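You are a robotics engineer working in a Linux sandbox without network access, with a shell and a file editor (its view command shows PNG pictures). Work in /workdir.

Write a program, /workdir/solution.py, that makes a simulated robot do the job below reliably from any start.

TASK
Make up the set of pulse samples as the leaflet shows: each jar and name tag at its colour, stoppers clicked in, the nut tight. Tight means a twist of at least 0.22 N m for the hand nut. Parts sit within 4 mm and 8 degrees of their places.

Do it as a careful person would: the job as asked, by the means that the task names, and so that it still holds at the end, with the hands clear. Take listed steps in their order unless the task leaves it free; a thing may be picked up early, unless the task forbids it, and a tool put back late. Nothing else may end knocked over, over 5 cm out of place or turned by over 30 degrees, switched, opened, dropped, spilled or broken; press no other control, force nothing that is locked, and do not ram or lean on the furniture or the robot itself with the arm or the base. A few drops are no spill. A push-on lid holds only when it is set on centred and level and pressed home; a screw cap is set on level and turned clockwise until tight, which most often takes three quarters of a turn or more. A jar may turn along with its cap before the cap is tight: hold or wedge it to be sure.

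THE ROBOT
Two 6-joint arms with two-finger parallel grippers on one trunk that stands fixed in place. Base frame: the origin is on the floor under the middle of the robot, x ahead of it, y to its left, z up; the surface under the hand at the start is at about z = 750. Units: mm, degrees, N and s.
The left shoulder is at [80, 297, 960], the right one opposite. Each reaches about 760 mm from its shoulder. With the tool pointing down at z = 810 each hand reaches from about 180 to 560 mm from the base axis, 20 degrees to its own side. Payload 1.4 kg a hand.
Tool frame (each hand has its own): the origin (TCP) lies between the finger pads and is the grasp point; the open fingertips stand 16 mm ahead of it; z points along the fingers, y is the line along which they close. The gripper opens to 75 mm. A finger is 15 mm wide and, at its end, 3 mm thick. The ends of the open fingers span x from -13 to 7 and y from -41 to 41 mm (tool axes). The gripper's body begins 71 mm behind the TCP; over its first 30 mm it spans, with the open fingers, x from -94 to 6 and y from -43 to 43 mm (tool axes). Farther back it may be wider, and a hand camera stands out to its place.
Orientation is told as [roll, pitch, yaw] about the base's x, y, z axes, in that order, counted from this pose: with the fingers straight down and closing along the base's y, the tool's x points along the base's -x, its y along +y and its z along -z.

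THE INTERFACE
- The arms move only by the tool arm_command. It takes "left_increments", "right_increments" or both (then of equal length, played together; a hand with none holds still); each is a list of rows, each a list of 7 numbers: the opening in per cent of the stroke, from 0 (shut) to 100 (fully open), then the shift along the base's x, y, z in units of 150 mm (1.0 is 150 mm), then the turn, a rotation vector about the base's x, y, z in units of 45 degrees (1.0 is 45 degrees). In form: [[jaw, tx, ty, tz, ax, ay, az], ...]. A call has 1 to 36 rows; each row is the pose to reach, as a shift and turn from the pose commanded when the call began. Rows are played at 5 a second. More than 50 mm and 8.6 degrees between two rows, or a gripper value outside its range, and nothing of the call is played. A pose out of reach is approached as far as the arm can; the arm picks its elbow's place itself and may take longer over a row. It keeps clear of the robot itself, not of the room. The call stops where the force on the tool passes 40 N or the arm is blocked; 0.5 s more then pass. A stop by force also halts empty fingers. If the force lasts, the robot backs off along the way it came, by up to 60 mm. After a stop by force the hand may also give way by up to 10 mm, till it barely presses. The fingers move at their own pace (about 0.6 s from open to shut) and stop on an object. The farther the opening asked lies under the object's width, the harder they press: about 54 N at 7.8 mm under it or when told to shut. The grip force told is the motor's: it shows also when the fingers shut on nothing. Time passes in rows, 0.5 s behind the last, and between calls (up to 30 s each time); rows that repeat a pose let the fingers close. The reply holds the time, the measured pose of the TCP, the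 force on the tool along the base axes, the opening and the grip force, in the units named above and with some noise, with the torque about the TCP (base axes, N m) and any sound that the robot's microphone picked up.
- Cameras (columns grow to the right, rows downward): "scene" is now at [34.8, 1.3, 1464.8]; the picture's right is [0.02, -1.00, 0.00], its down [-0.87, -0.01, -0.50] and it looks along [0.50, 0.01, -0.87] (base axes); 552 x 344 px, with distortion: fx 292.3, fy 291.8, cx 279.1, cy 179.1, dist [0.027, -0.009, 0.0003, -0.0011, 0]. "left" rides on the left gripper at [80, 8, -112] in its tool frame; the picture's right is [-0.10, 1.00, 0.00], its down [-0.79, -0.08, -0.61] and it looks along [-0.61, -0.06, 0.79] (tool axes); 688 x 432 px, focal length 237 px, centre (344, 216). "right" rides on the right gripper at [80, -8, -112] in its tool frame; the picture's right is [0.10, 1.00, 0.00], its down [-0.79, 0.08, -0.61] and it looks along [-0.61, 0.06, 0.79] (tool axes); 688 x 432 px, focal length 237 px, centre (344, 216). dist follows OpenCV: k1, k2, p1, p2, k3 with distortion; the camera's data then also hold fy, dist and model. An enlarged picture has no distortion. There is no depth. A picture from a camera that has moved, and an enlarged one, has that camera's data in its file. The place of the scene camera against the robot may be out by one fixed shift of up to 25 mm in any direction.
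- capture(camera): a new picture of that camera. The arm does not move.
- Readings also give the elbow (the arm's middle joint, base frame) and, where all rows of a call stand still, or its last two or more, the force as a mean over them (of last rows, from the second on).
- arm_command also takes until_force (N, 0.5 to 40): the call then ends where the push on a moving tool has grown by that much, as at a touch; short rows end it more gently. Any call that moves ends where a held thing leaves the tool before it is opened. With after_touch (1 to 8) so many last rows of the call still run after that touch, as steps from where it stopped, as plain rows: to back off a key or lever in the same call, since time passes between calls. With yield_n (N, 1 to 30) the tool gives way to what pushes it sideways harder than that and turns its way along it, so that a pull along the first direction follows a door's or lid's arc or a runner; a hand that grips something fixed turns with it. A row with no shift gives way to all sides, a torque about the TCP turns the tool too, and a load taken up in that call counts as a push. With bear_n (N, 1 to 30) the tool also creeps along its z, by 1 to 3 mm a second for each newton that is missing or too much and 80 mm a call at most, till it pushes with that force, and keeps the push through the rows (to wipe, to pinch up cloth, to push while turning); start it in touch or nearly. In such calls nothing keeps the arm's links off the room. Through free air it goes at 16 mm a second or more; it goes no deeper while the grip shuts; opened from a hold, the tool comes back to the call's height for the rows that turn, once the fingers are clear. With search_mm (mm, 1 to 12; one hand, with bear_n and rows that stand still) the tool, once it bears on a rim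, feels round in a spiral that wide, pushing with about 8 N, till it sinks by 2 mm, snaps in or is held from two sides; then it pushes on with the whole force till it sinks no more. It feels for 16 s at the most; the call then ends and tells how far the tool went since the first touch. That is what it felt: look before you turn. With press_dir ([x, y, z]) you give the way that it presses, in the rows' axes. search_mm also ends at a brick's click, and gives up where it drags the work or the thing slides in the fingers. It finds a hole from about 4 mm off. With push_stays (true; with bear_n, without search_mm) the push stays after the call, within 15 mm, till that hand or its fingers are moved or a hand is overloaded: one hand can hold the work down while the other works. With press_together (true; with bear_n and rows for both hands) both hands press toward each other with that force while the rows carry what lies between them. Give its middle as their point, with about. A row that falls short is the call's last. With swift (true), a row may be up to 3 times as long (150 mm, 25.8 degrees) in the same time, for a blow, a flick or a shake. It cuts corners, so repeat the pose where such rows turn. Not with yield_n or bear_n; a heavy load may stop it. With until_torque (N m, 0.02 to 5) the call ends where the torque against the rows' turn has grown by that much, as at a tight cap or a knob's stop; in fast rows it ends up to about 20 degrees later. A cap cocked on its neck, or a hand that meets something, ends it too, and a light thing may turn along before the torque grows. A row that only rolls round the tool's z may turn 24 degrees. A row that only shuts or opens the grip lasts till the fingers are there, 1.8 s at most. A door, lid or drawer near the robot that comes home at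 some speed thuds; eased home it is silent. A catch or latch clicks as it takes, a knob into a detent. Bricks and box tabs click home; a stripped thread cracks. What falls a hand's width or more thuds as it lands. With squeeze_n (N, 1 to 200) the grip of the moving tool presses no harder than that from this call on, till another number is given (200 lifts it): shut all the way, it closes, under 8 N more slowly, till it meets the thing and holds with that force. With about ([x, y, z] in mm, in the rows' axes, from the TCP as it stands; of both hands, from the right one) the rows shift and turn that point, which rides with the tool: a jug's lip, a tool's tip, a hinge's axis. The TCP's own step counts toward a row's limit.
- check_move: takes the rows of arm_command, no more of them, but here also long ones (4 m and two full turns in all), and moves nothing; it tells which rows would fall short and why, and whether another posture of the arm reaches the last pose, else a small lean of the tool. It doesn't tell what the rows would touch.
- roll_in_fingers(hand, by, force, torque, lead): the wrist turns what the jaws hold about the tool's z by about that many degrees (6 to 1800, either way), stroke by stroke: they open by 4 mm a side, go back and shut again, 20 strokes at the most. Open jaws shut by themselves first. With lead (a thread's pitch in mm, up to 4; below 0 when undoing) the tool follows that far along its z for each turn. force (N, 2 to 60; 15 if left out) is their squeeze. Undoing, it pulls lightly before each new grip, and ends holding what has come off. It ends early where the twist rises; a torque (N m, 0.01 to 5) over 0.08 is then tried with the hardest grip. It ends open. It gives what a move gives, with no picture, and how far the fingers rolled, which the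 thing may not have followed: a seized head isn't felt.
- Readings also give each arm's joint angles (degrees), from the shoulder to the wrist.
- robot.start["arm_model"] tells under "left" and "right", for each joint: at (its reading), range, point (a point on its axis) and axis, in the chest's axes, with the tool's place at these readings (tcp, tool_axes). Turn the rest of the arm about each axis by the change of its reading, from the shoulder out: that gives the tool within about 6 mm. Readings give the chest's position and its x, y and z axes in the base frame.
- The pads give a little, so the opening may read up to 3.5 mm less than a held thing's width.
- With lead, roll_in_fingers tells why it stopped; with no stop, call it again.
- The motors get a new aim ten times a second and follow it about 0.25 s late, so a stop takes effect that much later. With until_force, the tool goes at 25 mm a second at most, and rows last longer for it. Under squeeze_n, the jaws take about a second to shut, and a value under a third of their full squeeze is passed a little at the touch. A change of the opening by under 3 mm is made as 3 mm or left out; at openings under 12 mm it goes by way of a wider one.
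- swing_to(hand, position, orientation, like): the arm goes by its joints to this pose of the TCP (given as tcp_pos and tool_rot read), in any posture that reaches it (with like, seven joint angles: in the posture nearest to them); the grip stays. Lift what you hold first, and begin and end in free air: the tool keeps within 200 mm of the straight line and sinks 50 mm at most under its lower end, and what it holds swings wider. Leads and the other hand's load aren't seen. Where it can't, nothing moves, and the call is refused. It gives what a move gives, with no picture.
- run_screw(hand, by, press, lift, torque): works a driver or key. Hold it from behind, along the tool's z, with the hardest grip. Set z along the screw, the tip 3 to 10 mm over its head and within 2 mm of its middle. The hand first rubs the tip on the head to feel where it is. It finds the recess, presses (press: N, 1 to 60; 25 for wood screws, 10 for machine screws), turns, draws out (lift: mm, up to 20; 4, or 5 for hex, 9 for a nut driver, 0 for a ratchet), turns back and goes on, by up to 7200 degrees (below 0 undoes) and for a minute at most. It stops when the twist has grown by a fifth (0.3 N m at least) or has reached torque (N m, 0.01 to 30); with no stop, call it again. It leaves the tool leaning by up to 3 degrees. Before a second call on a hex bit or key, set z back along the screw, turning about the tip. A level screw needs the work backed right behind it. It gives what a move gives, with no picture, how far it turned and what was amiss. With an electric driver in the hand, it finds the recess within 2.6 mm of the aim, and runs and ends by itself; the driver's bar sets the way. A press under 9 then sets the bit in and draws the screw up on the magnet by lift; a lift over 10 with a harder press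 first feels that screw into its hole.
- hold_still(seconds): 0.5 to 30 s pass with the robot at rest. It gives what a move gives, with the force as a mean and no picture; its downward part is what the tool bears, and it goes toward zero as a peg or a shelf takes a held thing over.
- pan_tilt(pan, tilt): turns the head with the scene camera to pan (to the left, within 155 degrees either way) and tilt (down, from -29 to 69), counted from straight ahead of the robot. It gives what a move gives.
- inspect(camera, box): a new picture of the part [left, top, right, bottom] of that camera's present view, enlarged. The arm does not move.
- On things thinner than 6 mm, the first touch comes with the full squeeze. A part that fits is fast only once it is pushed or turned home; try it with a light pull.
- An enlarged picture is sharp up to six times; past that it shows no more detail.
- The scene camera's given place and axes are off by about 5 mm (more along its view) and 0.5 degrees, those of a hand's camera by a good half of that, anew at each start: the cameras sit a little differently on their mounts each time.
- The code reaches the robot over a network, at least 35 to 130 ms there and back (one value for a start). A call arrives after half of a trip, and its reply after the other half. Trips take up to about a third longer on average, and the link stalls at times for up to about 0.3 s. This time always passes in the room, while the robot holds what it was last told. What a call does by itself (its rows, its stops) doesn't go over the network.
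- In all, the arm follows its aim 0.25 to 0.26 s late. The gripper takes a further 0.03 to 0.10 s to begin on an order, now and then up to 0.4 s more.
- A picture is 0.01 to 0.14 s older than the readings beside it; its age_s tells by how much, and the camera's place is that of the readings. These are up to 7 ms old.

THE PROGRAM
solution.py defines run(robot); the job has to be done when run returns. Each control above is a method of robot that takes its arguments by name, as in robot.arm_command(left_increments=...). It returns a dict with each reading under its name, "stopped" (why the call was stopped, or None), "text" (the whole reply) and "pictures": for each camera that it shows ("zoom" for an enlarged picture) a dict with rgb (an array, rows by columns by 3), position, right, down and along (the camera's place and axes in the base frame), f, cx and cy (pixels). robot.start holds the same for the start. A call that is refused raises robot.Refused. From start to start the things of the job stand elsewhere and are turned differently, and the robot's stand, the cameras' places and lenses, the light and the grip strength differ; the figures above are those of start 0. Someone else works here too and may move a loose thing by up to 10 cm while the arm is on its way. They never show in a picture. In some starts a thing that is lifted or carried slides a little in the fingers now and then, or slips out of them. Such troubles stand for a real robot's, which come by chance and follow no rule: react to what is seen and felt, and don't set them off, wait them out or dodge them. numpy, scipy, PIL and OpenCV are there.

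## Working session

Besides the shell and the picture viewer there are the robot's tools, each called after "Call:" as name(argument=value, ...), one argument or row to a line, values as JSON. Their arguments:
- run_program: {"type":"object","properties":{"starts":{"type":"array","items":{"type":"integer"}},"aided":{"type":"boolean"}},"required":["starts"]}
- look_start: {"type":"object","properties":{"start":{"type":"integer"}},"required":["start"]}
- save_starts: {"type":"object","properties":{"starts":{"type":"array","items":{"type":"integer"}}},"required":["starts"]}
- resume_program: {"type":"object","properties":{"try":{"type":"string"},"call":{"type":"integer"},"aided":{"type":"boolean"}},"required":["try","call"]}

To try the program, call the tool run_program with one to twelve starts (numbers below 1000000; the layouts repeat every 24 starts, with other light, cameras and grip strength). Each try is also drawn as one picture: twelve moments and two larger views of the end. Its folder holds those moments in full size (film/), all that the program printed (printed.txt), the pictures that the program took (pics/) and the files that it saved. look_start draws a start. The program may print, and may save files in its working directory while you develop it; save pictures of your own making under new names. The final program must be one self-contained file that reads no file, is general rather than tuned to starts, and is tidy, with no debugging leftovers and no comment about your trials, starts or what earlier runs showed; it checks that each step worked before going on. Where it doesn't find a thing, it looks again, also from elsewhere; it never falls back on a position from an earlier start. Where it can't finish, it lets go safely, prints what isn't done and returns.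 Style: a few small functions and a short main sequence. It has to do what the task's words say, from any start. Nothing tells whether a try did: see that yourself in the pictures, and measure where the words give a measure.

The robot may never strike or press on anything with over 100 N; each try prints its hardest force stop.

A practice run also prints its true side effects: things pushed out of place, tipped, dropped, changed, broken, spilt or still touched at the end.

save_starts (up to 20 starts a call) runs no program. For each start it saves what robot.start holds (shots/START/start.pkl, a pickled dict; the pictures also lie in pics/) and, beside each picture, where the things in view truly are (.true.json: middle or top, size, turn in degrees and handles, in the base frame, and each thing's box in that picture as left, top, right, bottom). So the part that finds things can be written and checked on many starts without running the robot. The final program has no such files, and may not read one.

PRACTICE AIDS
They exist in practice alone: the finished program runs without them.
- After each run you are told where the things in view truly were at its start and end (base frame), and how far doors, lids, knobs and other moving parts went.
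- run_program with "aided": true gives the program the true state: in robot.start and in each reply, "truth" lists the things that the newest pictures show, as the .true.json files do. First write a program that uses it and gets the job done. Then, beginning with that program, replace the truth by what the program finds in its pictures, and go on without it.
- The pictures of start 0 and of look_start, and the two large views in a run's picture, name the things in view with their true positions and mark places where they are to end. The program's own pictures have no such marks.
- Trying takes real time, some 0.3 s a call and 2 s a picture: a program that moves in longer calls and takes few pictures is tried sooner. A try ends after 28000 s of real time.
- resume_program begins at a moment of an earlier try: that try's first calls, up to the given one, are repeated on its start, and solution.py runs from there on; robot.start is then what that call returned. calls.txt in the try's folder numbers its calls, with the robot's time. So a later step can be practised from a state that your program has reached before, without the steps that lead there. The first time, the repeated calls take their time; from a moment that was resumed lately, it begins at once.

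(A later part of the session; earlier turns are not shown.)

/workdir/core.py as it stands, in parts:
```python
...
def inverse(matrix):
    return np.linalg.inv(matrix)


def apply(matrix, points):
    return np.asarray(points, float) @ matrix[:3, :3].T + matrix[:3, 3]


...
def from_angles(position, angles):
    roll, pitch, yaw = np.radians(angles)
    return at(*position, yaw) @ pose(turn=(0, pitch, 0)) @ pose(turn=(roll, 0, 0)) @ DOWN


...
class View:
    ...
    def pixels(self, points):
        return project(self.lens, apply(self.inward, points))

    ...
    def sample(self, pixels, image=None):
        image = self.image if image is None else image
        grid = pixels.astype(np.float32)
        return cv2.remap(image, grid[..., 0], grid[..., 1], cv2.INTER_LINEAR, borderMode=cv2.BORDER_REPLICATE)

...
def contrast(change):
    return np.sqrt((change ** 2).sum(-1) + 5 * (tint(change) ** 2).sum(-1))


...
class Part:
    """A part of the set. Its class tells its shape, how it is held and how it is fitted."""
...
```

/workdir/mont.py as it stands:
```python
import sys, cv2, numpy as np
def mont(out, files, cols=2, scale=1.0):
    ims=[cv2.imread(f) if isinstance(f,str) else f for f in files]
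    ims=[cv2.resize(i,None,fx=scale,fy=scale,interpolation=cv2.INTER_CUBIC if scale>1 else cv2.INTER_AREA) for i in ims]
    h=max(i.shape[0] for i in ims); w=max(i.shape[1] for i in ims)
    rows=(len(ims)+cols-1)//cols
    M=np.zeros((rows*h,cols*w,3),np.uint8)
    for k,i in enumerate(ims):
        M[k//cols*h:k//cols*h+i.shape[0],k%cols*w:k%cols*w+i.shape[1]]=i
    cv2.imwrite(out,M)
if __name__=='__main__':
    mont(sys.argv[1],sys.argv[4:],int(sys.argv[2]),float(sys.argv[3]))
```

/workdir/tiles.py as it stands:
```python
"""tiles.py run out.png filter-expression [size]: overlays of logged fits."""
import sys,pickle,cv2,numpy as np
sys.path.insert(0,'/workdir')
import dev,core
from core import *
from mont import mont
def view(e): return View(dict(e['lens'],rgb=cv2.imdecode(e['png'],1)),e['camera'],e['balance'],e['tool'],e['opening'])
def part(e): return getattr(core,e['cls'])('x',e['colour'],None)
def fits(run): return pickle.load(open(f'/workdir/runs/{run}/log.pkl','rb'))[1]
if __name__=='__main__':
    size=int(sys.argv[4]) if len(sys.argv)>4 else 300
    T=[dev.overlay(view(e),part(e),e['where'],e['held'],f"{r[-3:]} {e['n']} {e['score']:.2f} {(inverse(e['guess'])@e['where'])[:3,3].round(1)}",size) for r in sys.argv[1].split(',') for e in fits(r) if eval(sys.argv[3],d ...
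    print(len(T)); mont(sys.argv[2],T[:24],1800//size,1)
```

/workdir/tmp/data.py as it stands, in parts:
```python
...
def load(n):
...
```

```bash
cd /workdir && python tmp/depth.py 027_start96,027_start98,027_start99 Jar | cut -c1-200; python tmp/depth.py 027_start96,027_start98,027_start99 Stopper | cut -c1-200;  python tmp/depth.py 027_start96,027_start98,027_start99 Nut | cut -c1-200
```

```text
t96 73 red pick 0.93 s 0.88 ray fit -0.0 free -0.5 free+pitch -0.5 (0.1 deg) rz -0.76 s(-1.8,-1.4) r(-1.7,-3.0) r(-1.6,-5.8) l(0.3,-0.5)
t96 93 ora           s 0.94 ray fit 0.6 free 0.6 free+pitch 0.6 (-0.1 deg) rz -0.59 s(-1.8,-1.1) r(-1.2,-1.2) r(-1.5,-2.7) r(-0.8,-5.1) l(0.2,0.8)
t96 113 whi pick 0.94 s 0.84 ray fit 0.0 free 0.0 free+pitch 0.0 (0.0 deg) rz -0.71 s(0.8,-0.9) r(-0.7,-2.3) r(-0.5,-5.0) l(-1.3,1.5)
t96 132 gre pick 0.94 s 0.87 ray fit -0.0 free -0.5 free+pitch -0.5 (-0.0 deg) rz -0.77 s(-1.7,-2.0) r(-0.9,-7.9) l(-1.2,0.2)
t96 151 bla pick 0.93 s 0.88 ray fit -0.0 free -0.3 free+pitch -0.3 (0.0 deg) rz -0.77 s(-0.8,-2.2) r(-1.9,-6.0) l(0.0,-0.8)
t96 172 yel pick 0.90 s 0.79 ray fit -0.0 free 1.0 free+pitch 1.0 (0.0 deg) rz -0.59 s(-0.3,-0.2) r(-0.5,-4.9) l(0.4,0.1)
t96 201 yel pick 0.66 s 0.71 ray fit 0.0 free -1.6 free+pitch -1.6 (0.0 deg) rz -0.77 s(0.8,-3.2) l(1.2,0.6)
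t98 73 whi pick 0.82 s 0.87 ray fit -0.0 free 0.9 free+pitch 0.9 (-0.1 deg) rz -0.69 s(0.4,-0.7) r(-1.4,-5.2) l(-1.4,2.1) r(-1.4,2.2) l(-0.8,1.2)
t98 91 red pick 0.94 s 0.95 ray fit 0.0 free -0.1 free+pitch -0.0 (-0.0 deg) rz -0.75 s(-1.7,-3.9) l(-0.3,0.5)
t98 107 gre pick 0.96 s 0.84 ray fit -0.0 free 0.2 free+pitch 0.2 (0.1 deg) rz -0.75 s(0.0,-1.9) r(-0.2,-5.5) l(0.4,0.5)
t98 124 yel pick 0.96 s 0.81 ray fit -0.0 free 0.1 free+pitch 0.1 (-0.0 deg) rz -0.76 s(-0.1,-2.0) r(-0.2,-6.3) l(-1.2,1.4)
t98 140 bla pick 0.95 s 0.85 ray fit 0.0 free 0.1 free+pitch 0.1 (0.1 deg) rz -0.76 s(-0.8,-1.3) r(-1.2,-6.5) l(0.1,0.3)
t98 172 ora pick 0.96 s 0.87 ray fit -0.0 free 0.3 free+pitch 0.3 (-0.0 deg) rz -0.75 l(-0.2,0.6)
t98 187 ora pick 0.90 s 0.94 ray fit 0.0 free -0.3 free+pitch -0.3 (-0.0 deg) rz -0.78 s(-1.5,-3.6) l(-1.9,0.2)
t99 71 red pick 0.94 s 0.89 ray fit -0.0 free -0.2 free+pitch -0.2 (0.1 deg) rz -0.77 s(-0.7,-3.0) l(0.2,0.2)
t99 87 ora pick 0.91 s 0.89 ray fit -0.0 free 0.0 free+pitch 0.0 (0.0 deg) rz -0.61 s(-0.1,-2.8) r(-0.3,-3.0) l(-0.4,0.5)
t99 107 whi pick 0.94 s 0.78 ray fit -0.0 free -0.8 free+pitch -0.8 (0.1 deg) rz -0.72 s(0.3,2.1) r(-1.1,-0.3) r(-0.4,-3.0) l(-0.9,0.1)
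t99 126 gre pick 0.94 s 0.88 ray fit 0.0 free -0.7 free+pitch -0.7 (-0.1 deg) rz -0.78 s(0.3,-2.6) r(-0.1,-4.5) l(1.3,0.1)
t99 145 bla pick 0.92 s 0.86 ray fit 0.0 free -0.7 free+pitch -0.7 (0.0 deg) rz -0.78 s(-0.8,-1.3) r(-0.5,-5.0) l(-0.1,-0.2)
t99 166 yel pick 0.99 s 0.72 ray fit -0.0 free 0.1 free+pitch 0.1 (0.1 deg) rz -0.67 s(-0.5,-0.9) r(0.0,-4.1) l(0.6,0.4)
t96 223 whi pick 0.85 s 0.75 ray fit 0.0 free 0.1 free+pitch 0.2 (0.2 deg) rz -0.73 s(-0.2,-2.8) r(-0.0,-6.0) l(-0.2,2.3)
t96 240 whi pick 0.87 s 0.75 ray fit -0.0 free -0.1 free+pitch -0.2 (-0.2 deg) rz -0.73 s(-0.1,-5.4) l(0.6,2.3)
t96 259 whi pick 0.88 s 0.74 ray fit -0.0 free -0.0 free+pitch 0.0 (0.1 deg) rz -0.73 s(-0.8,-4.8) l(-0.7,2.3)
t96 275 whi pick 0.81 s 0.79 ray fit -0.0 free -0.6 free+pitch -0.6 (-0.2 deg) rz -0.63 s(0.6,-0.2) r(-0.2,-6.0) l(0.9,1.8)
t96 295 whi pick 0.87 s 0.79 ray fit -0.0 free -0.1 free+pitch -0.3 (-0.4 deg) rz -0.73 l(1.8,0.4)
t96 310 whi           s 0.69 ray fit -0.5 free -0.5 free+pitch -0.6 (-0.3 deg) rz -0.74 s(-1.1,-6.1) l(0.3,1.4)
t96 334 whi pick 0.77 s 0.78 ray fit 0.0 free -0.7 free+pitch -0.6 (-0.2 deg) rz -0.55 l(1.0,-0.3)
t96 350 whi pick 0.92 s 0.70 ray fit -0.0 free 0.1 free+pitch 0.0 (-0.1 deg) rz -0.72 s(-1.7,-4.3) l(0.2,1.2)
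t98 202 whi pick 0.89 s 0.74 ray fit 0.0 free 0.4 free+pitch 0.2 (-0.8 deg) rz -0.74 s(-1.4,-5.8) l(0.5,1.7)
t98 218 whi pick 0.86 s 0.76 ray fit -0.0 free 0.1 free+pitch -0.0 (-0.1 deg) rz -0.74 s(-0.6,-5.2) l(0.1,2.6)
t98 235 whi pick 0.87 s 0.72 ray fit 0.0 free -0.4 free+pitch -0.7 (-0.6 deg) rz -0.74 s(0.4,-1.5) r(0.4,-4.7) l(-0.2,2.1)
t98 257 whi pick 0.84 s 0.76 ray fit 0.0 free -0.1 free+pitch -0.1 (-0.3 deg) rz -0.62 s(-0.9,-1.8) r(-0.7,-4.7) l(-1.1,2.0)
t98 280 whi pick 0.88 s 0.79 ray fit -0.0 free 0.5 free+pitch 0.6 (0.1 deg) rz -0.74 l(1.2,0.6)
t98 296 whi pick 0.89 s 0.72 ray fit 0.0 free -0.5 free+pitch -0.6 (-0.2 deg) rz -0.71 s(-1.6,-5.7) l(0.3,2.1)
t98 316 whi pick 0.86 s 0.83 ray fit -0.0 free 0.2 free+pitch 0.2 (-0.1 deg) rz -0.69 l(0.9,0.2)
t98 331 whi pick 0.92 s 0.71 ray fit -0.0 free 0.2 free+pitch 0.1 (-0.9 deg) rz -0.72 s(-1.8,-6.0) l(0.0,1.6)
t99 187 whi pick 0.85 s 0.76 ray fit -0.0 free -0.4 free+pitch -0.5 (-0.2 deg) rz -0.73 s(-1.6,-5.0) l(0.6,1.5)
t99 203 whi pick 0.88 s 0.72 ray fit 0.0 free -0.9 free+pitch -0.9 (0.1 deg) rz -0.74 s(-0.3,-2.0) r(-0.9,-5.3) l(0.6,2.0)
t99 220 whi pick 0.87 s 0.75 ray fit -0.0 free -0.8 free+pitch -1.0 (-0.4 deg) rz -0.73 s(-0.6,-3.5) l(0.1,2.1)
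t99 239 whi pick 0.90 s 0.77 ray fit -0.0 free -0.6 free+pitch -0.6 (-0.1 deg) rz -0.68 s(-0.7,-5.0) l(0.1,2.2)
t99 257 whi pick 0.88 s 0.78 ray fit 0.0 free -0.9 free+pitch -0.9 (-0.0 deg) rz -0.56 s(-1.2,-6.2) l(0.3,1.9)
t99 278 whi pick 0.74 s 0.80 ray fit -0.0 free -0.3 free+pitch -0.3 (-0.3 deg) rz -0.48 l(1.0,-0.8)
t99 293 whi pick 0.87 s 0.71 ray fit -0.0 free -0.0 free+pitch -0.0 (-0.1 deg) rz -0.74 s(0.0,-5.2) l(0.8,2.2)
t96 584 bla           s 0.59 ray fit -9.9 free -10.5 free+pitch -11.2 (13.8 deg) rz -0.33 l(2.6,0.1)
t96 597 bla pick 0.71 s 0.75 ray fit 0.0 free -0.1 free+pitch 0.0 (-0.1 deg) rz -0.68 s(-1.1,-4.6) l(-0.3,0.9)
t98 639 bla pick 0.74 s 0.79 ray fit 0.0 free 0.0 free+pitch 0.1 (-0.1 deg) rz -0.66 s(-0.4,-6.2) l(-1.1,1.4)
t99 518 bla pick 0.75 s 0.89 ray fit -0.0 free 0.1 free+pitch -0.1 (0.2 deg) rz -0.70 s(0.3,-0.9) r(0.9,-6.1) l(0.4,1.1)
```

```bash
cd /workdir && python tiles.py 027_start96,027_start99 tmp/t.png "cls=='Nut' and (n<600 and n>550 and abs(guess[1,3]-300)<20 or score<0.6 or held) or cls=='Jar' and score<0.7 or cls=='Tag' and colour=='white' and score<0.8" 300
```

```text
32
```

View /workdir/tmp/t.png

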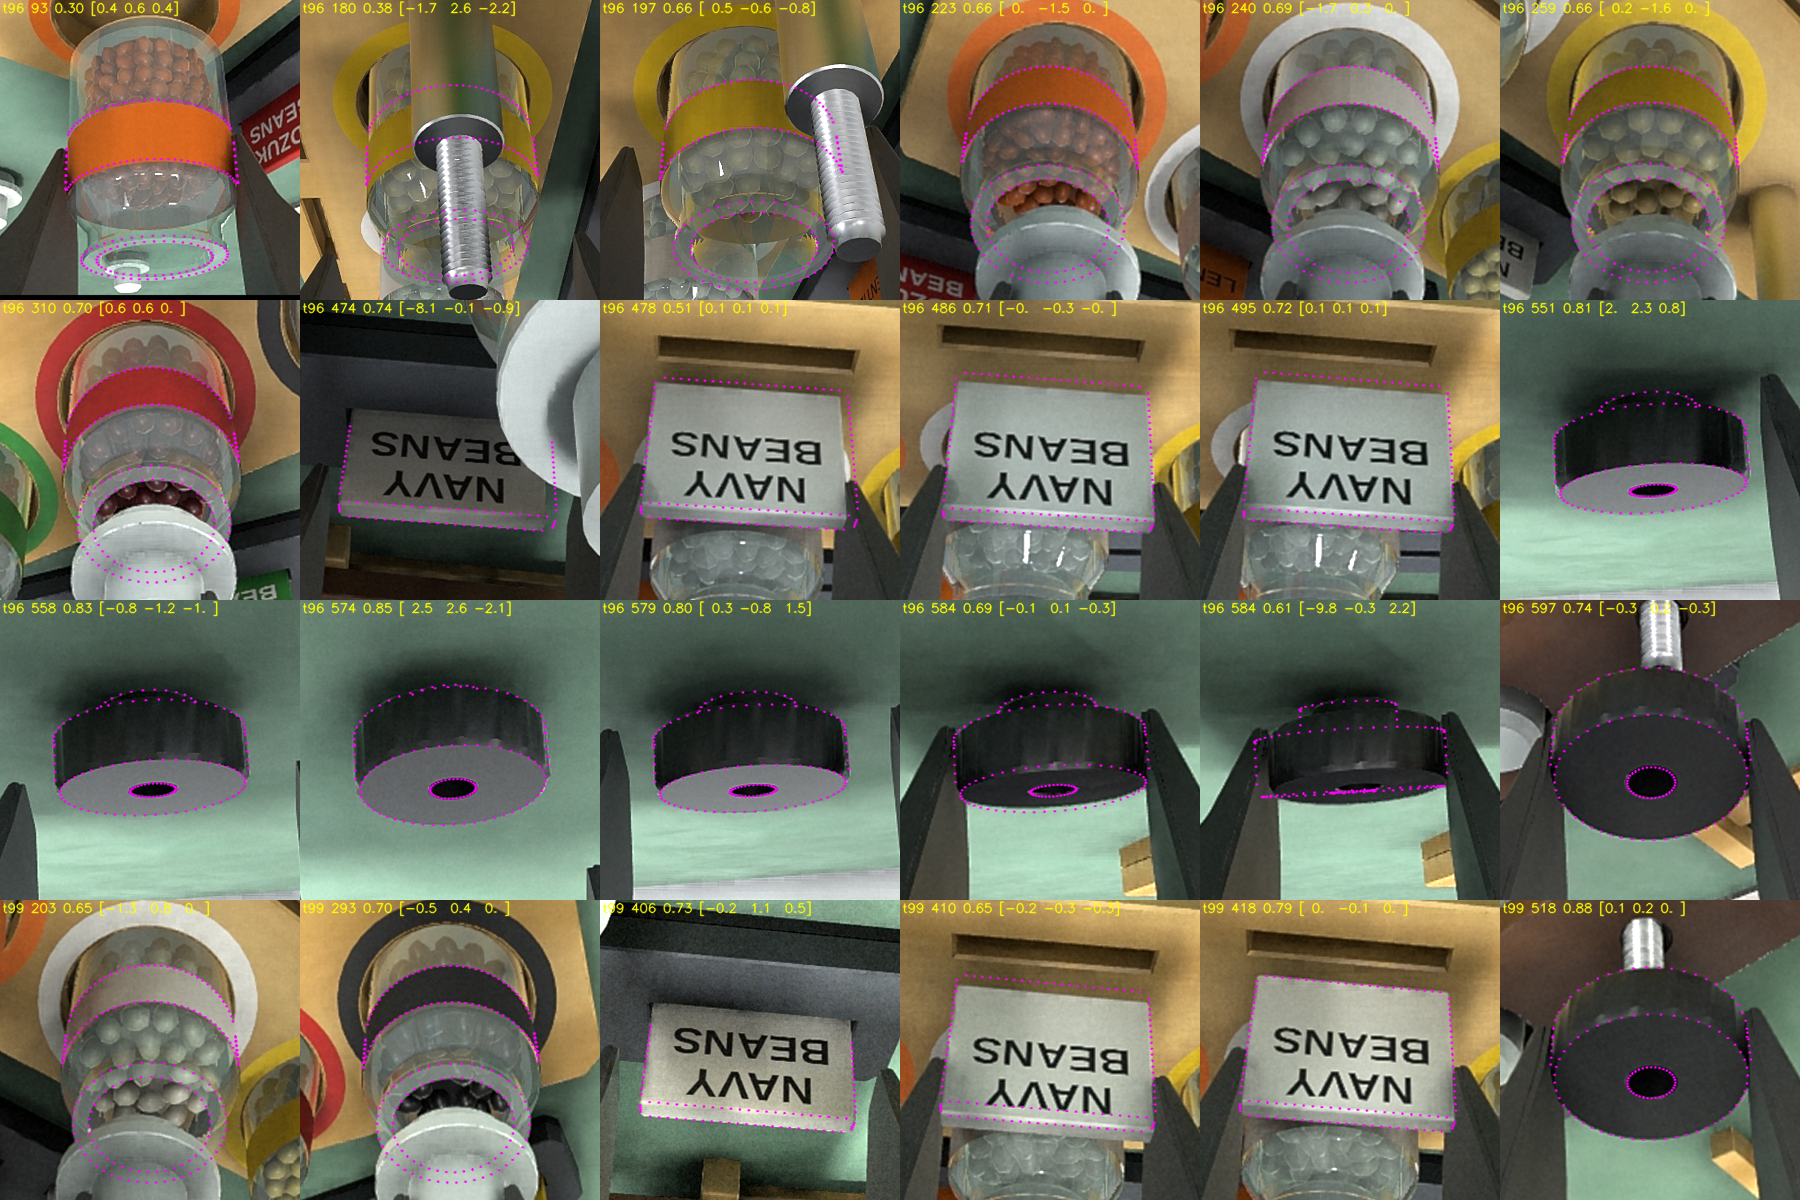

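```bash
cd /workdir && python tiles.py 027_start96,027_start99 tmp/t.png "cls=='Tag' and colour=='white'" 450
```

```text
14
```

View /workdir/tmp/t.png

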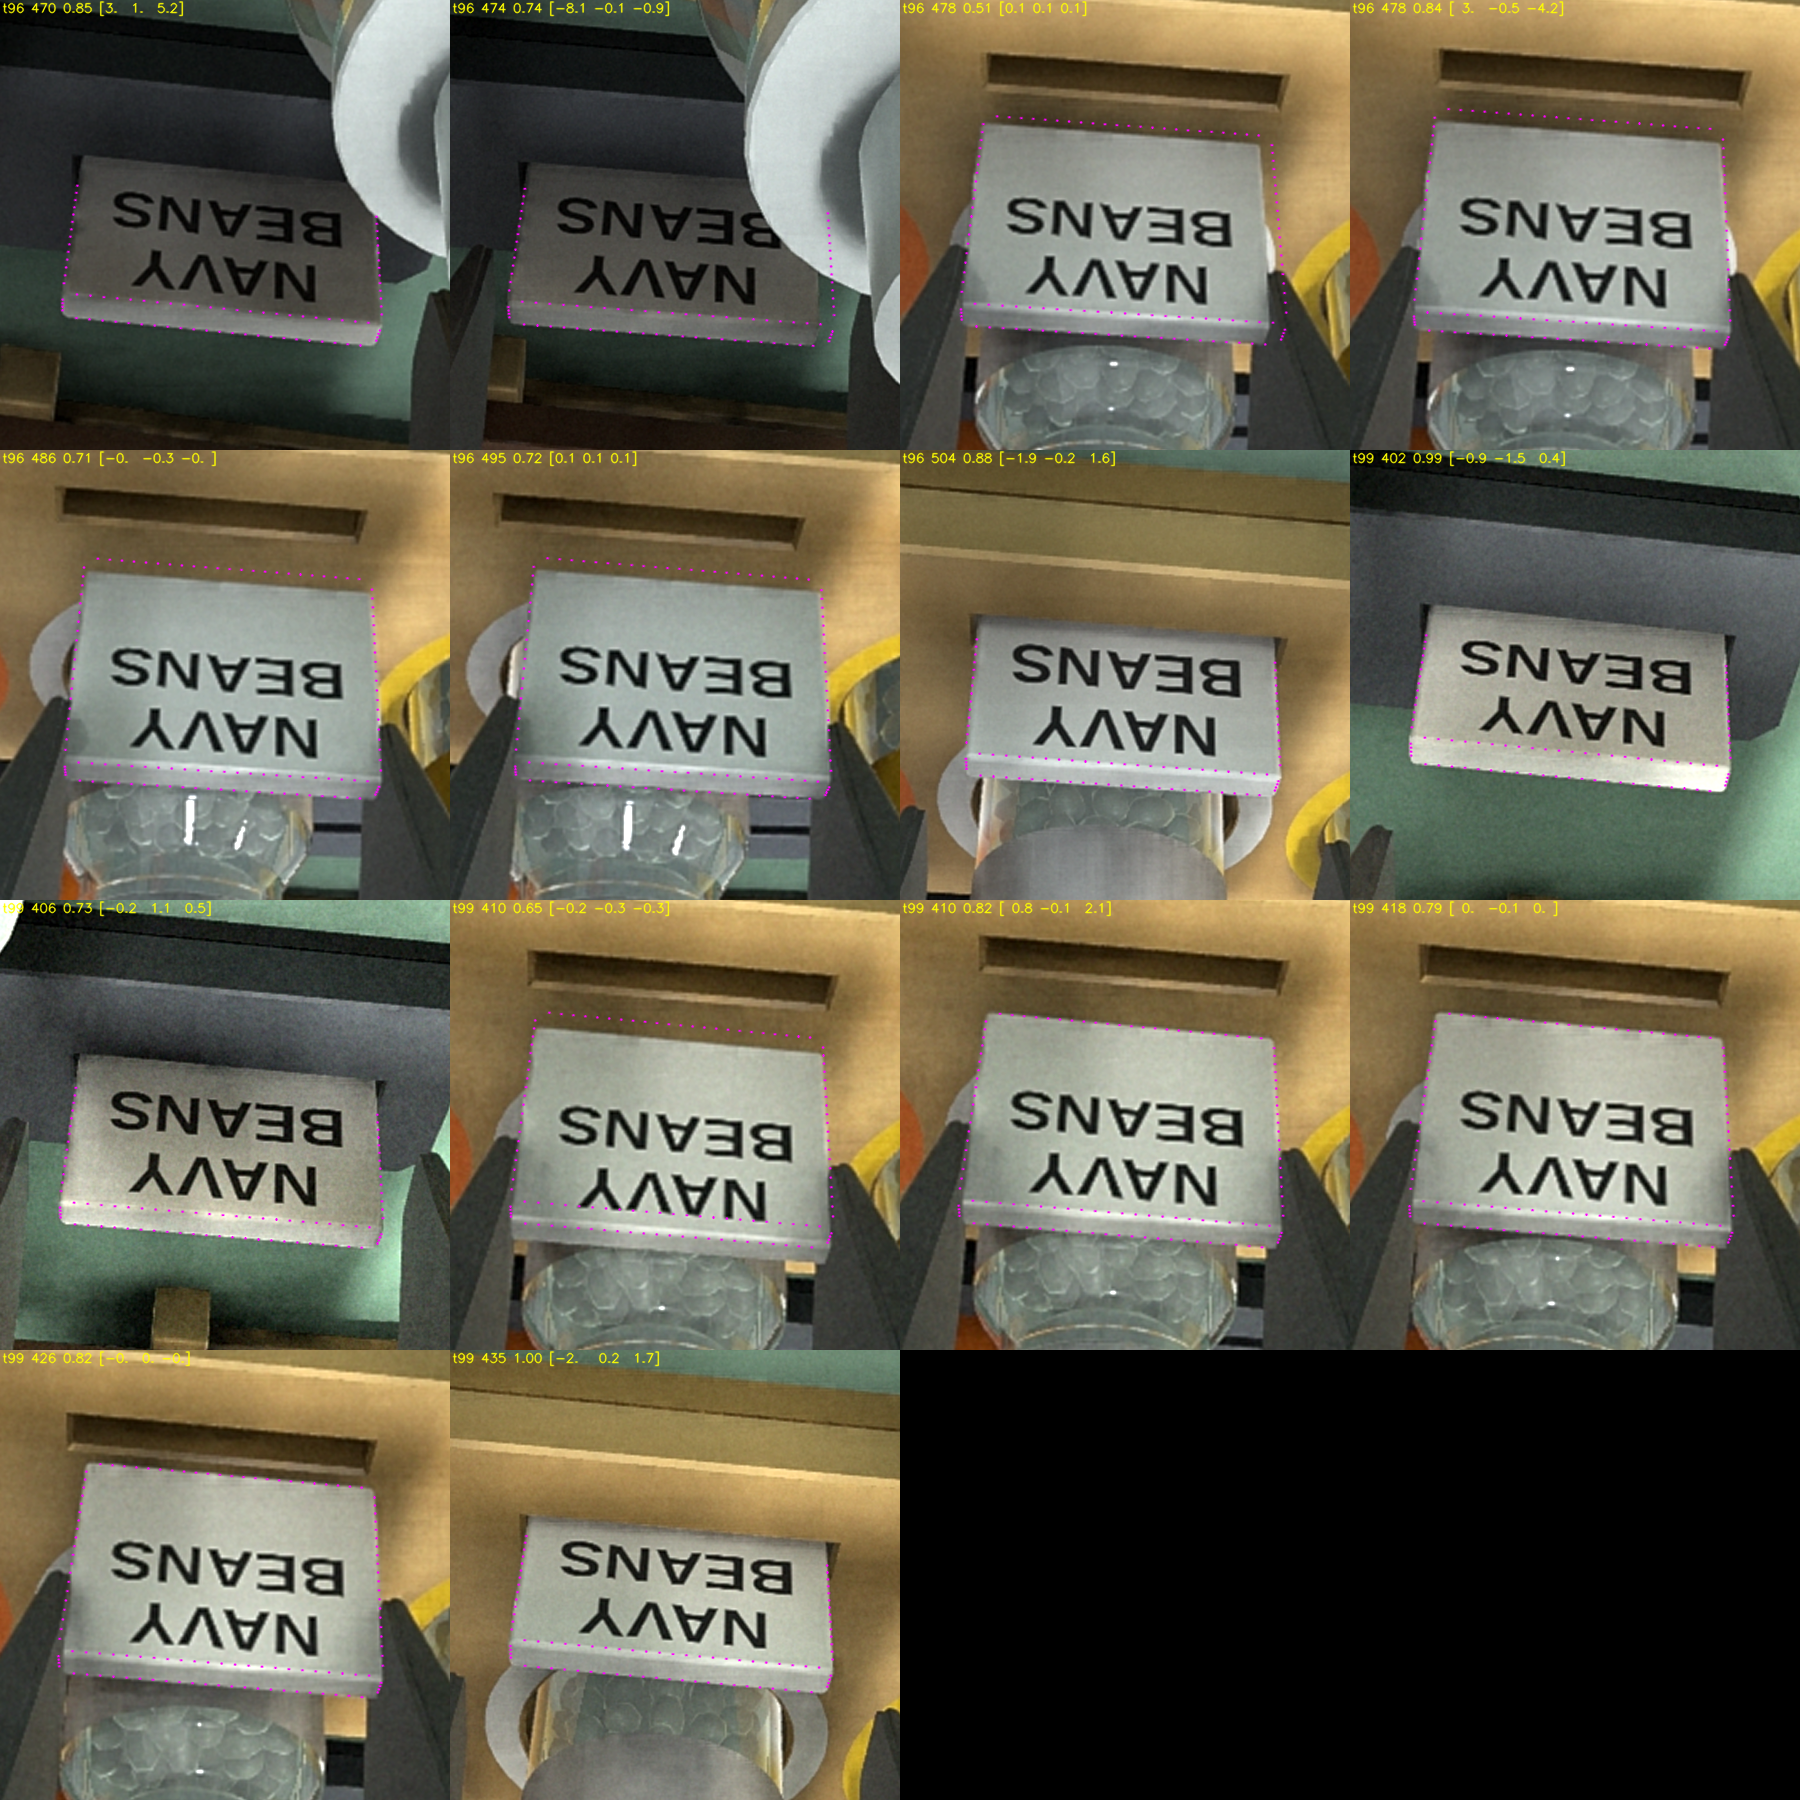

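```bash
cd /workdir && grep -n -A22 "^white name tag" runs/027_start96/log.txt | cut -c1-150; cat > tmp/holderline.py <<'EOF'
import sys,re; sys.path.insert(0,'/workdir')
from tiles import *
import dev; Part.locate=dev._locate
for run in ('027_start96','027_start98','027_start99'):
    for e in fits(run):
        if e['cls']=='Tag' and not e['held'] and (e['score']>0.95 or e['n']==470):
            v=view(e); w=e['where']
            zs=np.arange(2,20,0.1); ys=np.linspace(-19,19,20)
            P=np.stack(np.broadcast_arrays(-2.5,ys[None],zs[:,None]),-1)
            pr=np.median(v.sample(v.pixels(apply(w,P))),1)
            c=contrast(pr[6:]-pr[:-6]); k=c.argmax()
            eye=apply(inverse(w),v.eye)
            print(run[-2:],e['n'],e['colour'],'tray' if w[2,3]>756.5 and w[0,3]<470 else 'hold','z %.1f c %.2f slope %.2f  zfit %.1f'%(zs[k+3],c[k],eye[2]/-eye[0],w[2,3]), 'age',e['lens'].get('age_s'))
EOF
python tmp/holderline.py
```

```text
398:white name tag right tilt 20 [528.13 -29.71 754.08] -> [409.81 -80.24 757.48]
399-   [470] see white name tag: 0.85 d[3.01 1.04 5.15] r[ 0.03  0.01 -0.68]
400-      trim 0 [ 0.53 -1.61] 4.4 0.01
401-      trim 1 [-0.76 -1.15] -0.7 0.10
402-   [474] see white name tag: 0.74 d[-8.12 -0.08 -0.87] r[-0.   -0.04  0.47]
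403-   at grip [ 8.99  2.12 -0.22]
404-   [478] held white name tag: 0.51 d[0.2  0.15 0.03] r[-0.75 -0.01  0.13]
405-   [478] held white name tag: 0.84 d[ 2.97 -0.51 -4.22] r[-0.71  6.69 -0.09]
406-   tray [ 0.57 -0.04 -0.71 -0.08 -0.05  0.12] 182
407-   hover error [-7.64  2.6   4.1 ] [ 0.52 -6.84  0.26]
408-      trim 0 [-0.59  0.14] 7.7 0.24
409-      trim 1 [-0.4  0.1] 7.5 0.31
410-   sunk [ 0.65 -0.66 -0.34] [-0.79  0.57]
411-   rocked [ 1.1  -1.15 -0.43] [-1.29  1.03]
412-   rocked [ 0.93  0.01 -0.46] [-1.13 -0.13]
413-   rocked [ 1.28  0.28 -0.49] [-1.48 -0.41]
414-   [486] held white name tag: 0.71 d[-0.19 -0.29  0.1 ] r[-0.46 -0.   -0.67]
415-   tray [ 0.82  0.51 -0.43  0.02 -0.08  0.06] 193
416-   hover error [-0.74 -1.86 -0.04] [ 0.64 -0.23  0.39]
417-      trim 0 [-0.43 -1.29] 8.4 0.38
418-      trim 1 [-1.16 -0.06] 8.5 0.23
419-      trim 2 [0.85 0.77] 8.3 0.08
420-      trim 3 [-0.18 -0.11] 8.7 -0.14
96 360 black hold z 18.5 c 1.21 slope 1.34  zfit 755.6 age 0.121
96 390 black tray z 18.1 c 1.77 slope 1.27  zfit 760.0 age 0.134
96 395 red hold z 18.3 c 1.69 slope 1.42  zfit 754.9 age 0.132
96 398 red hold z 18.4 c 2.00 slope 1.17  zfit 754.1 age 0.125
96 408 red tray z 18.4 c 1.62 slope 1.36  zfit 758.7 age 0.127
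96 413 red tray z 18.5 c 1.77 slope 1.36  zfit 760.2 age 0.131
96 417 red tray z 18.4 c 2.08 slope 1.13  zfit 760.6 age 0.135
96 431 red tray z 18.3 c 1.80 slope 1.29  zfit 759.7 age 0.113
96 433 green hold z 18.3 c 1.27 slope 1.20  zfit 754.8 age 0.113
96 448 green tray z 18.5 c 1.40 slope 1.09  zfit 759.7 age 0.112
96 450 yellow hold z 9.2 c 0.99 slope 1.21  zfit 755.1 age 0.112
96 453 yellow hold z 9.2 c 1.17 slope 0.95  zfit 755.0 age 0.121
96 470 white hold z 16.3 c 1.06 slope 1.09  zfit 759.2 age 0.123
96 506 orange hold z 9.0 c 0.98 slope 1.40  zfit 754.6 age 0.121
96 509 orange hold z 9.2 c 1.15 slope 1.14  zfit 754.8 age 0.121
96 526 orange tray z 10.5 c 1.08 slope 1.38  zfit 758.7 age 0.137
98 372 red hold z 18.3 c 1.90 slope 1.42  zfit 755.6 age 0.037
98 376 red hold z 18.4 c 2.02 slope 1.17  zfit 755.0 age 0.022
98 392 red tray z 18.5 c 1.81 slope 1.37  zfit 759.8 age 0.028
98 395 red tray z 18.5 c 2.13 slope 1.06  zfit 760.1 age 0.025
98 424 red tray z 18.4 c 1.96 slope 1.22  zfit 759.1 age 0.047
98 426 green hold z 18.5 c 1.28 slope 1.15  zfit 755.1 age 0.027
98 509 green hold z 18.4 c 1.45 slope 0.94  zfit 764.3 age 0.025
98 520 green tray z 18.5 c 1.54 slope 1.11  zfit 759.5 age 0.04
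98 522 yellow hold z 9.2 c 0.85 slope 1.16  zfit 754.9 age 0.029
98 553 yellow tray z 10.6 c 0.76 slope 1.08  zfit 759.5 age 0.036
98 558 white hold z 18.7 c 1.52 slope 1.13  zfit 755.5 age 0.037
98 573 white tray z 18.8 c 1.63 slope 1.03  zfit 758.9 age 0.018
98 575 orange hold z 9.1 c 1.08 slope 1.28  zfit 755.2 age 0.027
98 580 orange hold z 9.2 c 1.06 slope 1.03  zfit 755.1 age 0.021
98 608 orange tray z 10.9 c 0.93 slope 1.21  zfit 759.0 age 0.044
99 301 black hold z 18.3 c 1.50 slope 1.18  zfit 755.3 age 0.044
99 303 black hold z 18.3 c 1.26 slope 1.03  zfit 754.4 age 0.045
99 313 black tray z 18.2 c 1.65 slope 1.23  zfit 759.7 age 0.047
99 318 red hold z 18.4 c 1.67 slope 1.43  zfit 754.7 age 0.05
99 322 red hold z 18.4 c 1.98 slope 1.13  zfit 754.7 age 0.024
99 336 red tray z 18.4 c 1.85 slope 1.31  zfit 759.2 age 0.031
99 341 red tray z 18.4 c 1.70 slope 1.41  zfit 759.5 age 0.032
99 344 red tray z 18.5 c 2.12 slope 1.13  zfit 759.7 age 0.04
99 361 red tray z 18.3 c 1.76 slope 1.33  zfit 759.6 age 0.05
99 363 green hold z 18.4 c 1.23 slope 1.25  zfit 754.7 age 0.019
99 378 green tray z 18.5 c 1.29 slope 1.17  zfit 760.0 age 0.026
99 380 yellow hold z 8.8 c 0.96 slope 1.24  zfit 754.3 age 0.025
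99 402 white hold z 18.7 c 1.30 slope 1.25  zfit 754.5 age 0.045
99 435 white tray z 18.7 c 1.61 slope 1.22  zfit 759.2 age 0.055
99 437 orange hold z 9.0 c 1.01 slope 1.39  zfit 754.5 age 0.042
99 442 orange hold z 9.2 c 1.07 slope 1.14  zfit 754.5 age 0.037
99 471 orange tray z 10.5 c 1.24 slope 1.36  zfit 759.0 age 0.039
```

```bash
cd /workdir && cat > tmp/still.py <<'EOF'
import sys,re; sys.path.insert(0,'/workdir')
from tiles import *
for run in ('027_start96','027_start98','027_start99'):
    L,F=pickle.load(open(f'runs/{run}/log.pkl','rb')); R={n:(nm,k,r) for n,nm,k,r in L}
    out=[]
    for e in F:
        side=R[e['n']][1]['camera']; r=R[e['n']-1][2]
        if side+'_tcp_pos' not in r: continue
        t=from_angles(r[side+'_tcp_pos'],r[side+'_tool_rot'])
        cam=apply(t,(80,8 if side=='left' else -8,-112))
        d=np.array(e['lens']['position'])-cam
        out.append((e['n'],side=='left',*d))
    out=np.array(out)
    for s in (0,1):
        o=out[out[:,1]==s]; n=np.linalg.norm(o[:,2:],axis=1)
        print(run,s,np.percentile(n,[10,50,90,100]).round(2),[(int(a[0]),a[2:].round(1)) for a in o[n>np.median(n)+0.8]])
    if run.endswith('96'):
        for n in range(465,475):
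            nm,k,r=R[n]; print(n,nm,{a:(len(b) if isinstance(b,list) else b) for a,b in k.items()},r.get('time'),r.get('right_tcp_pos'),r.get('right_tool_rot'),r.get('right_force'),r.get('right_joint angles'))
EOF
python tmp/still.py
```

```text
027_start96 0 [0.98 1.2  1.36 1.55] []
027_start96 1 [1.24 1.44 1.65 1.87] []
465 inspect {'camera': 'left', 'box': 4} None None None None None
466 arm_command {'left_increments': 5} 1104.1 [78.4, -495.3, 991.1] [-0.5, 3.3, -88.5] [0.4, -0.8, 1.1] [-85.1, -4.0, 0.0, 106.5, 80.7, 90.3, 3.3]
467 swing_to {'hand': 'left', 'position': 3, 'orientation': 3, 'like': 7} 1106.4 [78.4, -495.3, 991.1] [-0.4, 3.3, -88.5] [0.3, -1.1, 0.2] [-85.1, -4.0, 0.0, 106.5, 80.7, 90.3, 3.3]
468 swing_to {'hand': 'right', 'position': 3, 'orientation': 3, 'like': 7} 1108.5 [491.8, -50.0, 957.3] [1.4, -16.2, 2.9] [-8.4, -3.6, -2.7] [29.9, 56.4, 0.0, 25.3, 83.1, 96.0, 26.0]
469 arm_command {'right_increments': 14} 1111.9 [523.1, -44.0, 813.1] [-0.4, -15.8, 1.3] [-9.3, -5.3, 0.0] [29.2, 64.2, 0.0, 43.6, 58.3, 97.7, 27.0]
470 inspect {'camera': 'right', 'box': 4} None None None None None
471 arm_command {'right_increments': 5} 1113.6 [533.5, -38.9, 822.0] [0.5, -17.1, 0.4] [-12.1, -6.7, -0.4] [29.1, 66.7, 0.0, 36.8, 61.2, 97.7, 27.6]
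472 arm_command {'right_increments': 8} 1115.8 [534.2, -38.3, 798.8] [0.7, -17.4, 0.1] [0.5, 1.1, 2.7] [29.1, 66.8, 0.0, 42.0, 55.6, 97.7, 27.9]
473 arm_command {'right_increments': 20} 1120.5 [533.8, -39.5, 794.0] [0.1, -17.2, 0.3] [0.9, 0.1, 0.8] [29.2, 67.4, 0.0, 41.9, 55.5, 98.2, 27.8]
474 inspect {'camera': 'right', 'box': 4} None None None None None
027_start98 0 [1.03 1.25 1.52 1.59] []
027_start98 1 [1.36 1.59 1.82 1.92] []
027_start99 0 [0.56 0.72 1.   1.13] []
027_start99 1 [0.98 1.17 1.37 1.67] []
```

```bash
cd /workdir && cat > tmp/two.py <<'EOF'
import sys,re; sys.path.insert(0,'/workdir')
from tiles import *
F={e['n']:e for e in fits('027_start96') if not e['held']}
T=[]
for n in (470,474,506,509):
    e=F[n]; v=view(e); g=F[470 if n<500 else 506]['guess']
    xs,ys=np.arange(-70,90,0.4),np.arange(60,-100,-0.4)
    P=np.stack(np.broadcast_arrays(F[470]['guess'][0,3]+xs[:,None],F[470]['guess'][1,3]+ys[None],763.0),-1)
    im=v.sample(v.pixels(P),v.lens['rgb'][...,::-1].astype(np.float32)); im=np.clip(im*220/np.percentile(im,97),0,255).astype(np.uint8).copy()
    im[175,:]=255; im[:,150]=255
    T.append(im[::-1].copy())
    print(n,e['tool'][:3,3],e['camera'][:3,3])
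cv2.imwrite('tmp/t.png',np.hstack(T))
EOF
python tmp/two.py
```

```text
470 [518.04 -31.58 814.3 ] [407.01 -47.72 895.17]
474 [528.52 -27.17 794.54] [415.31 -41.96 872.59]
506 [528.86 -95.58 817.93] [ 423.88 -111.12  906.63]
509 [529.62 -95.41 790.34] [ 424.33 -111.68  878.53]
```

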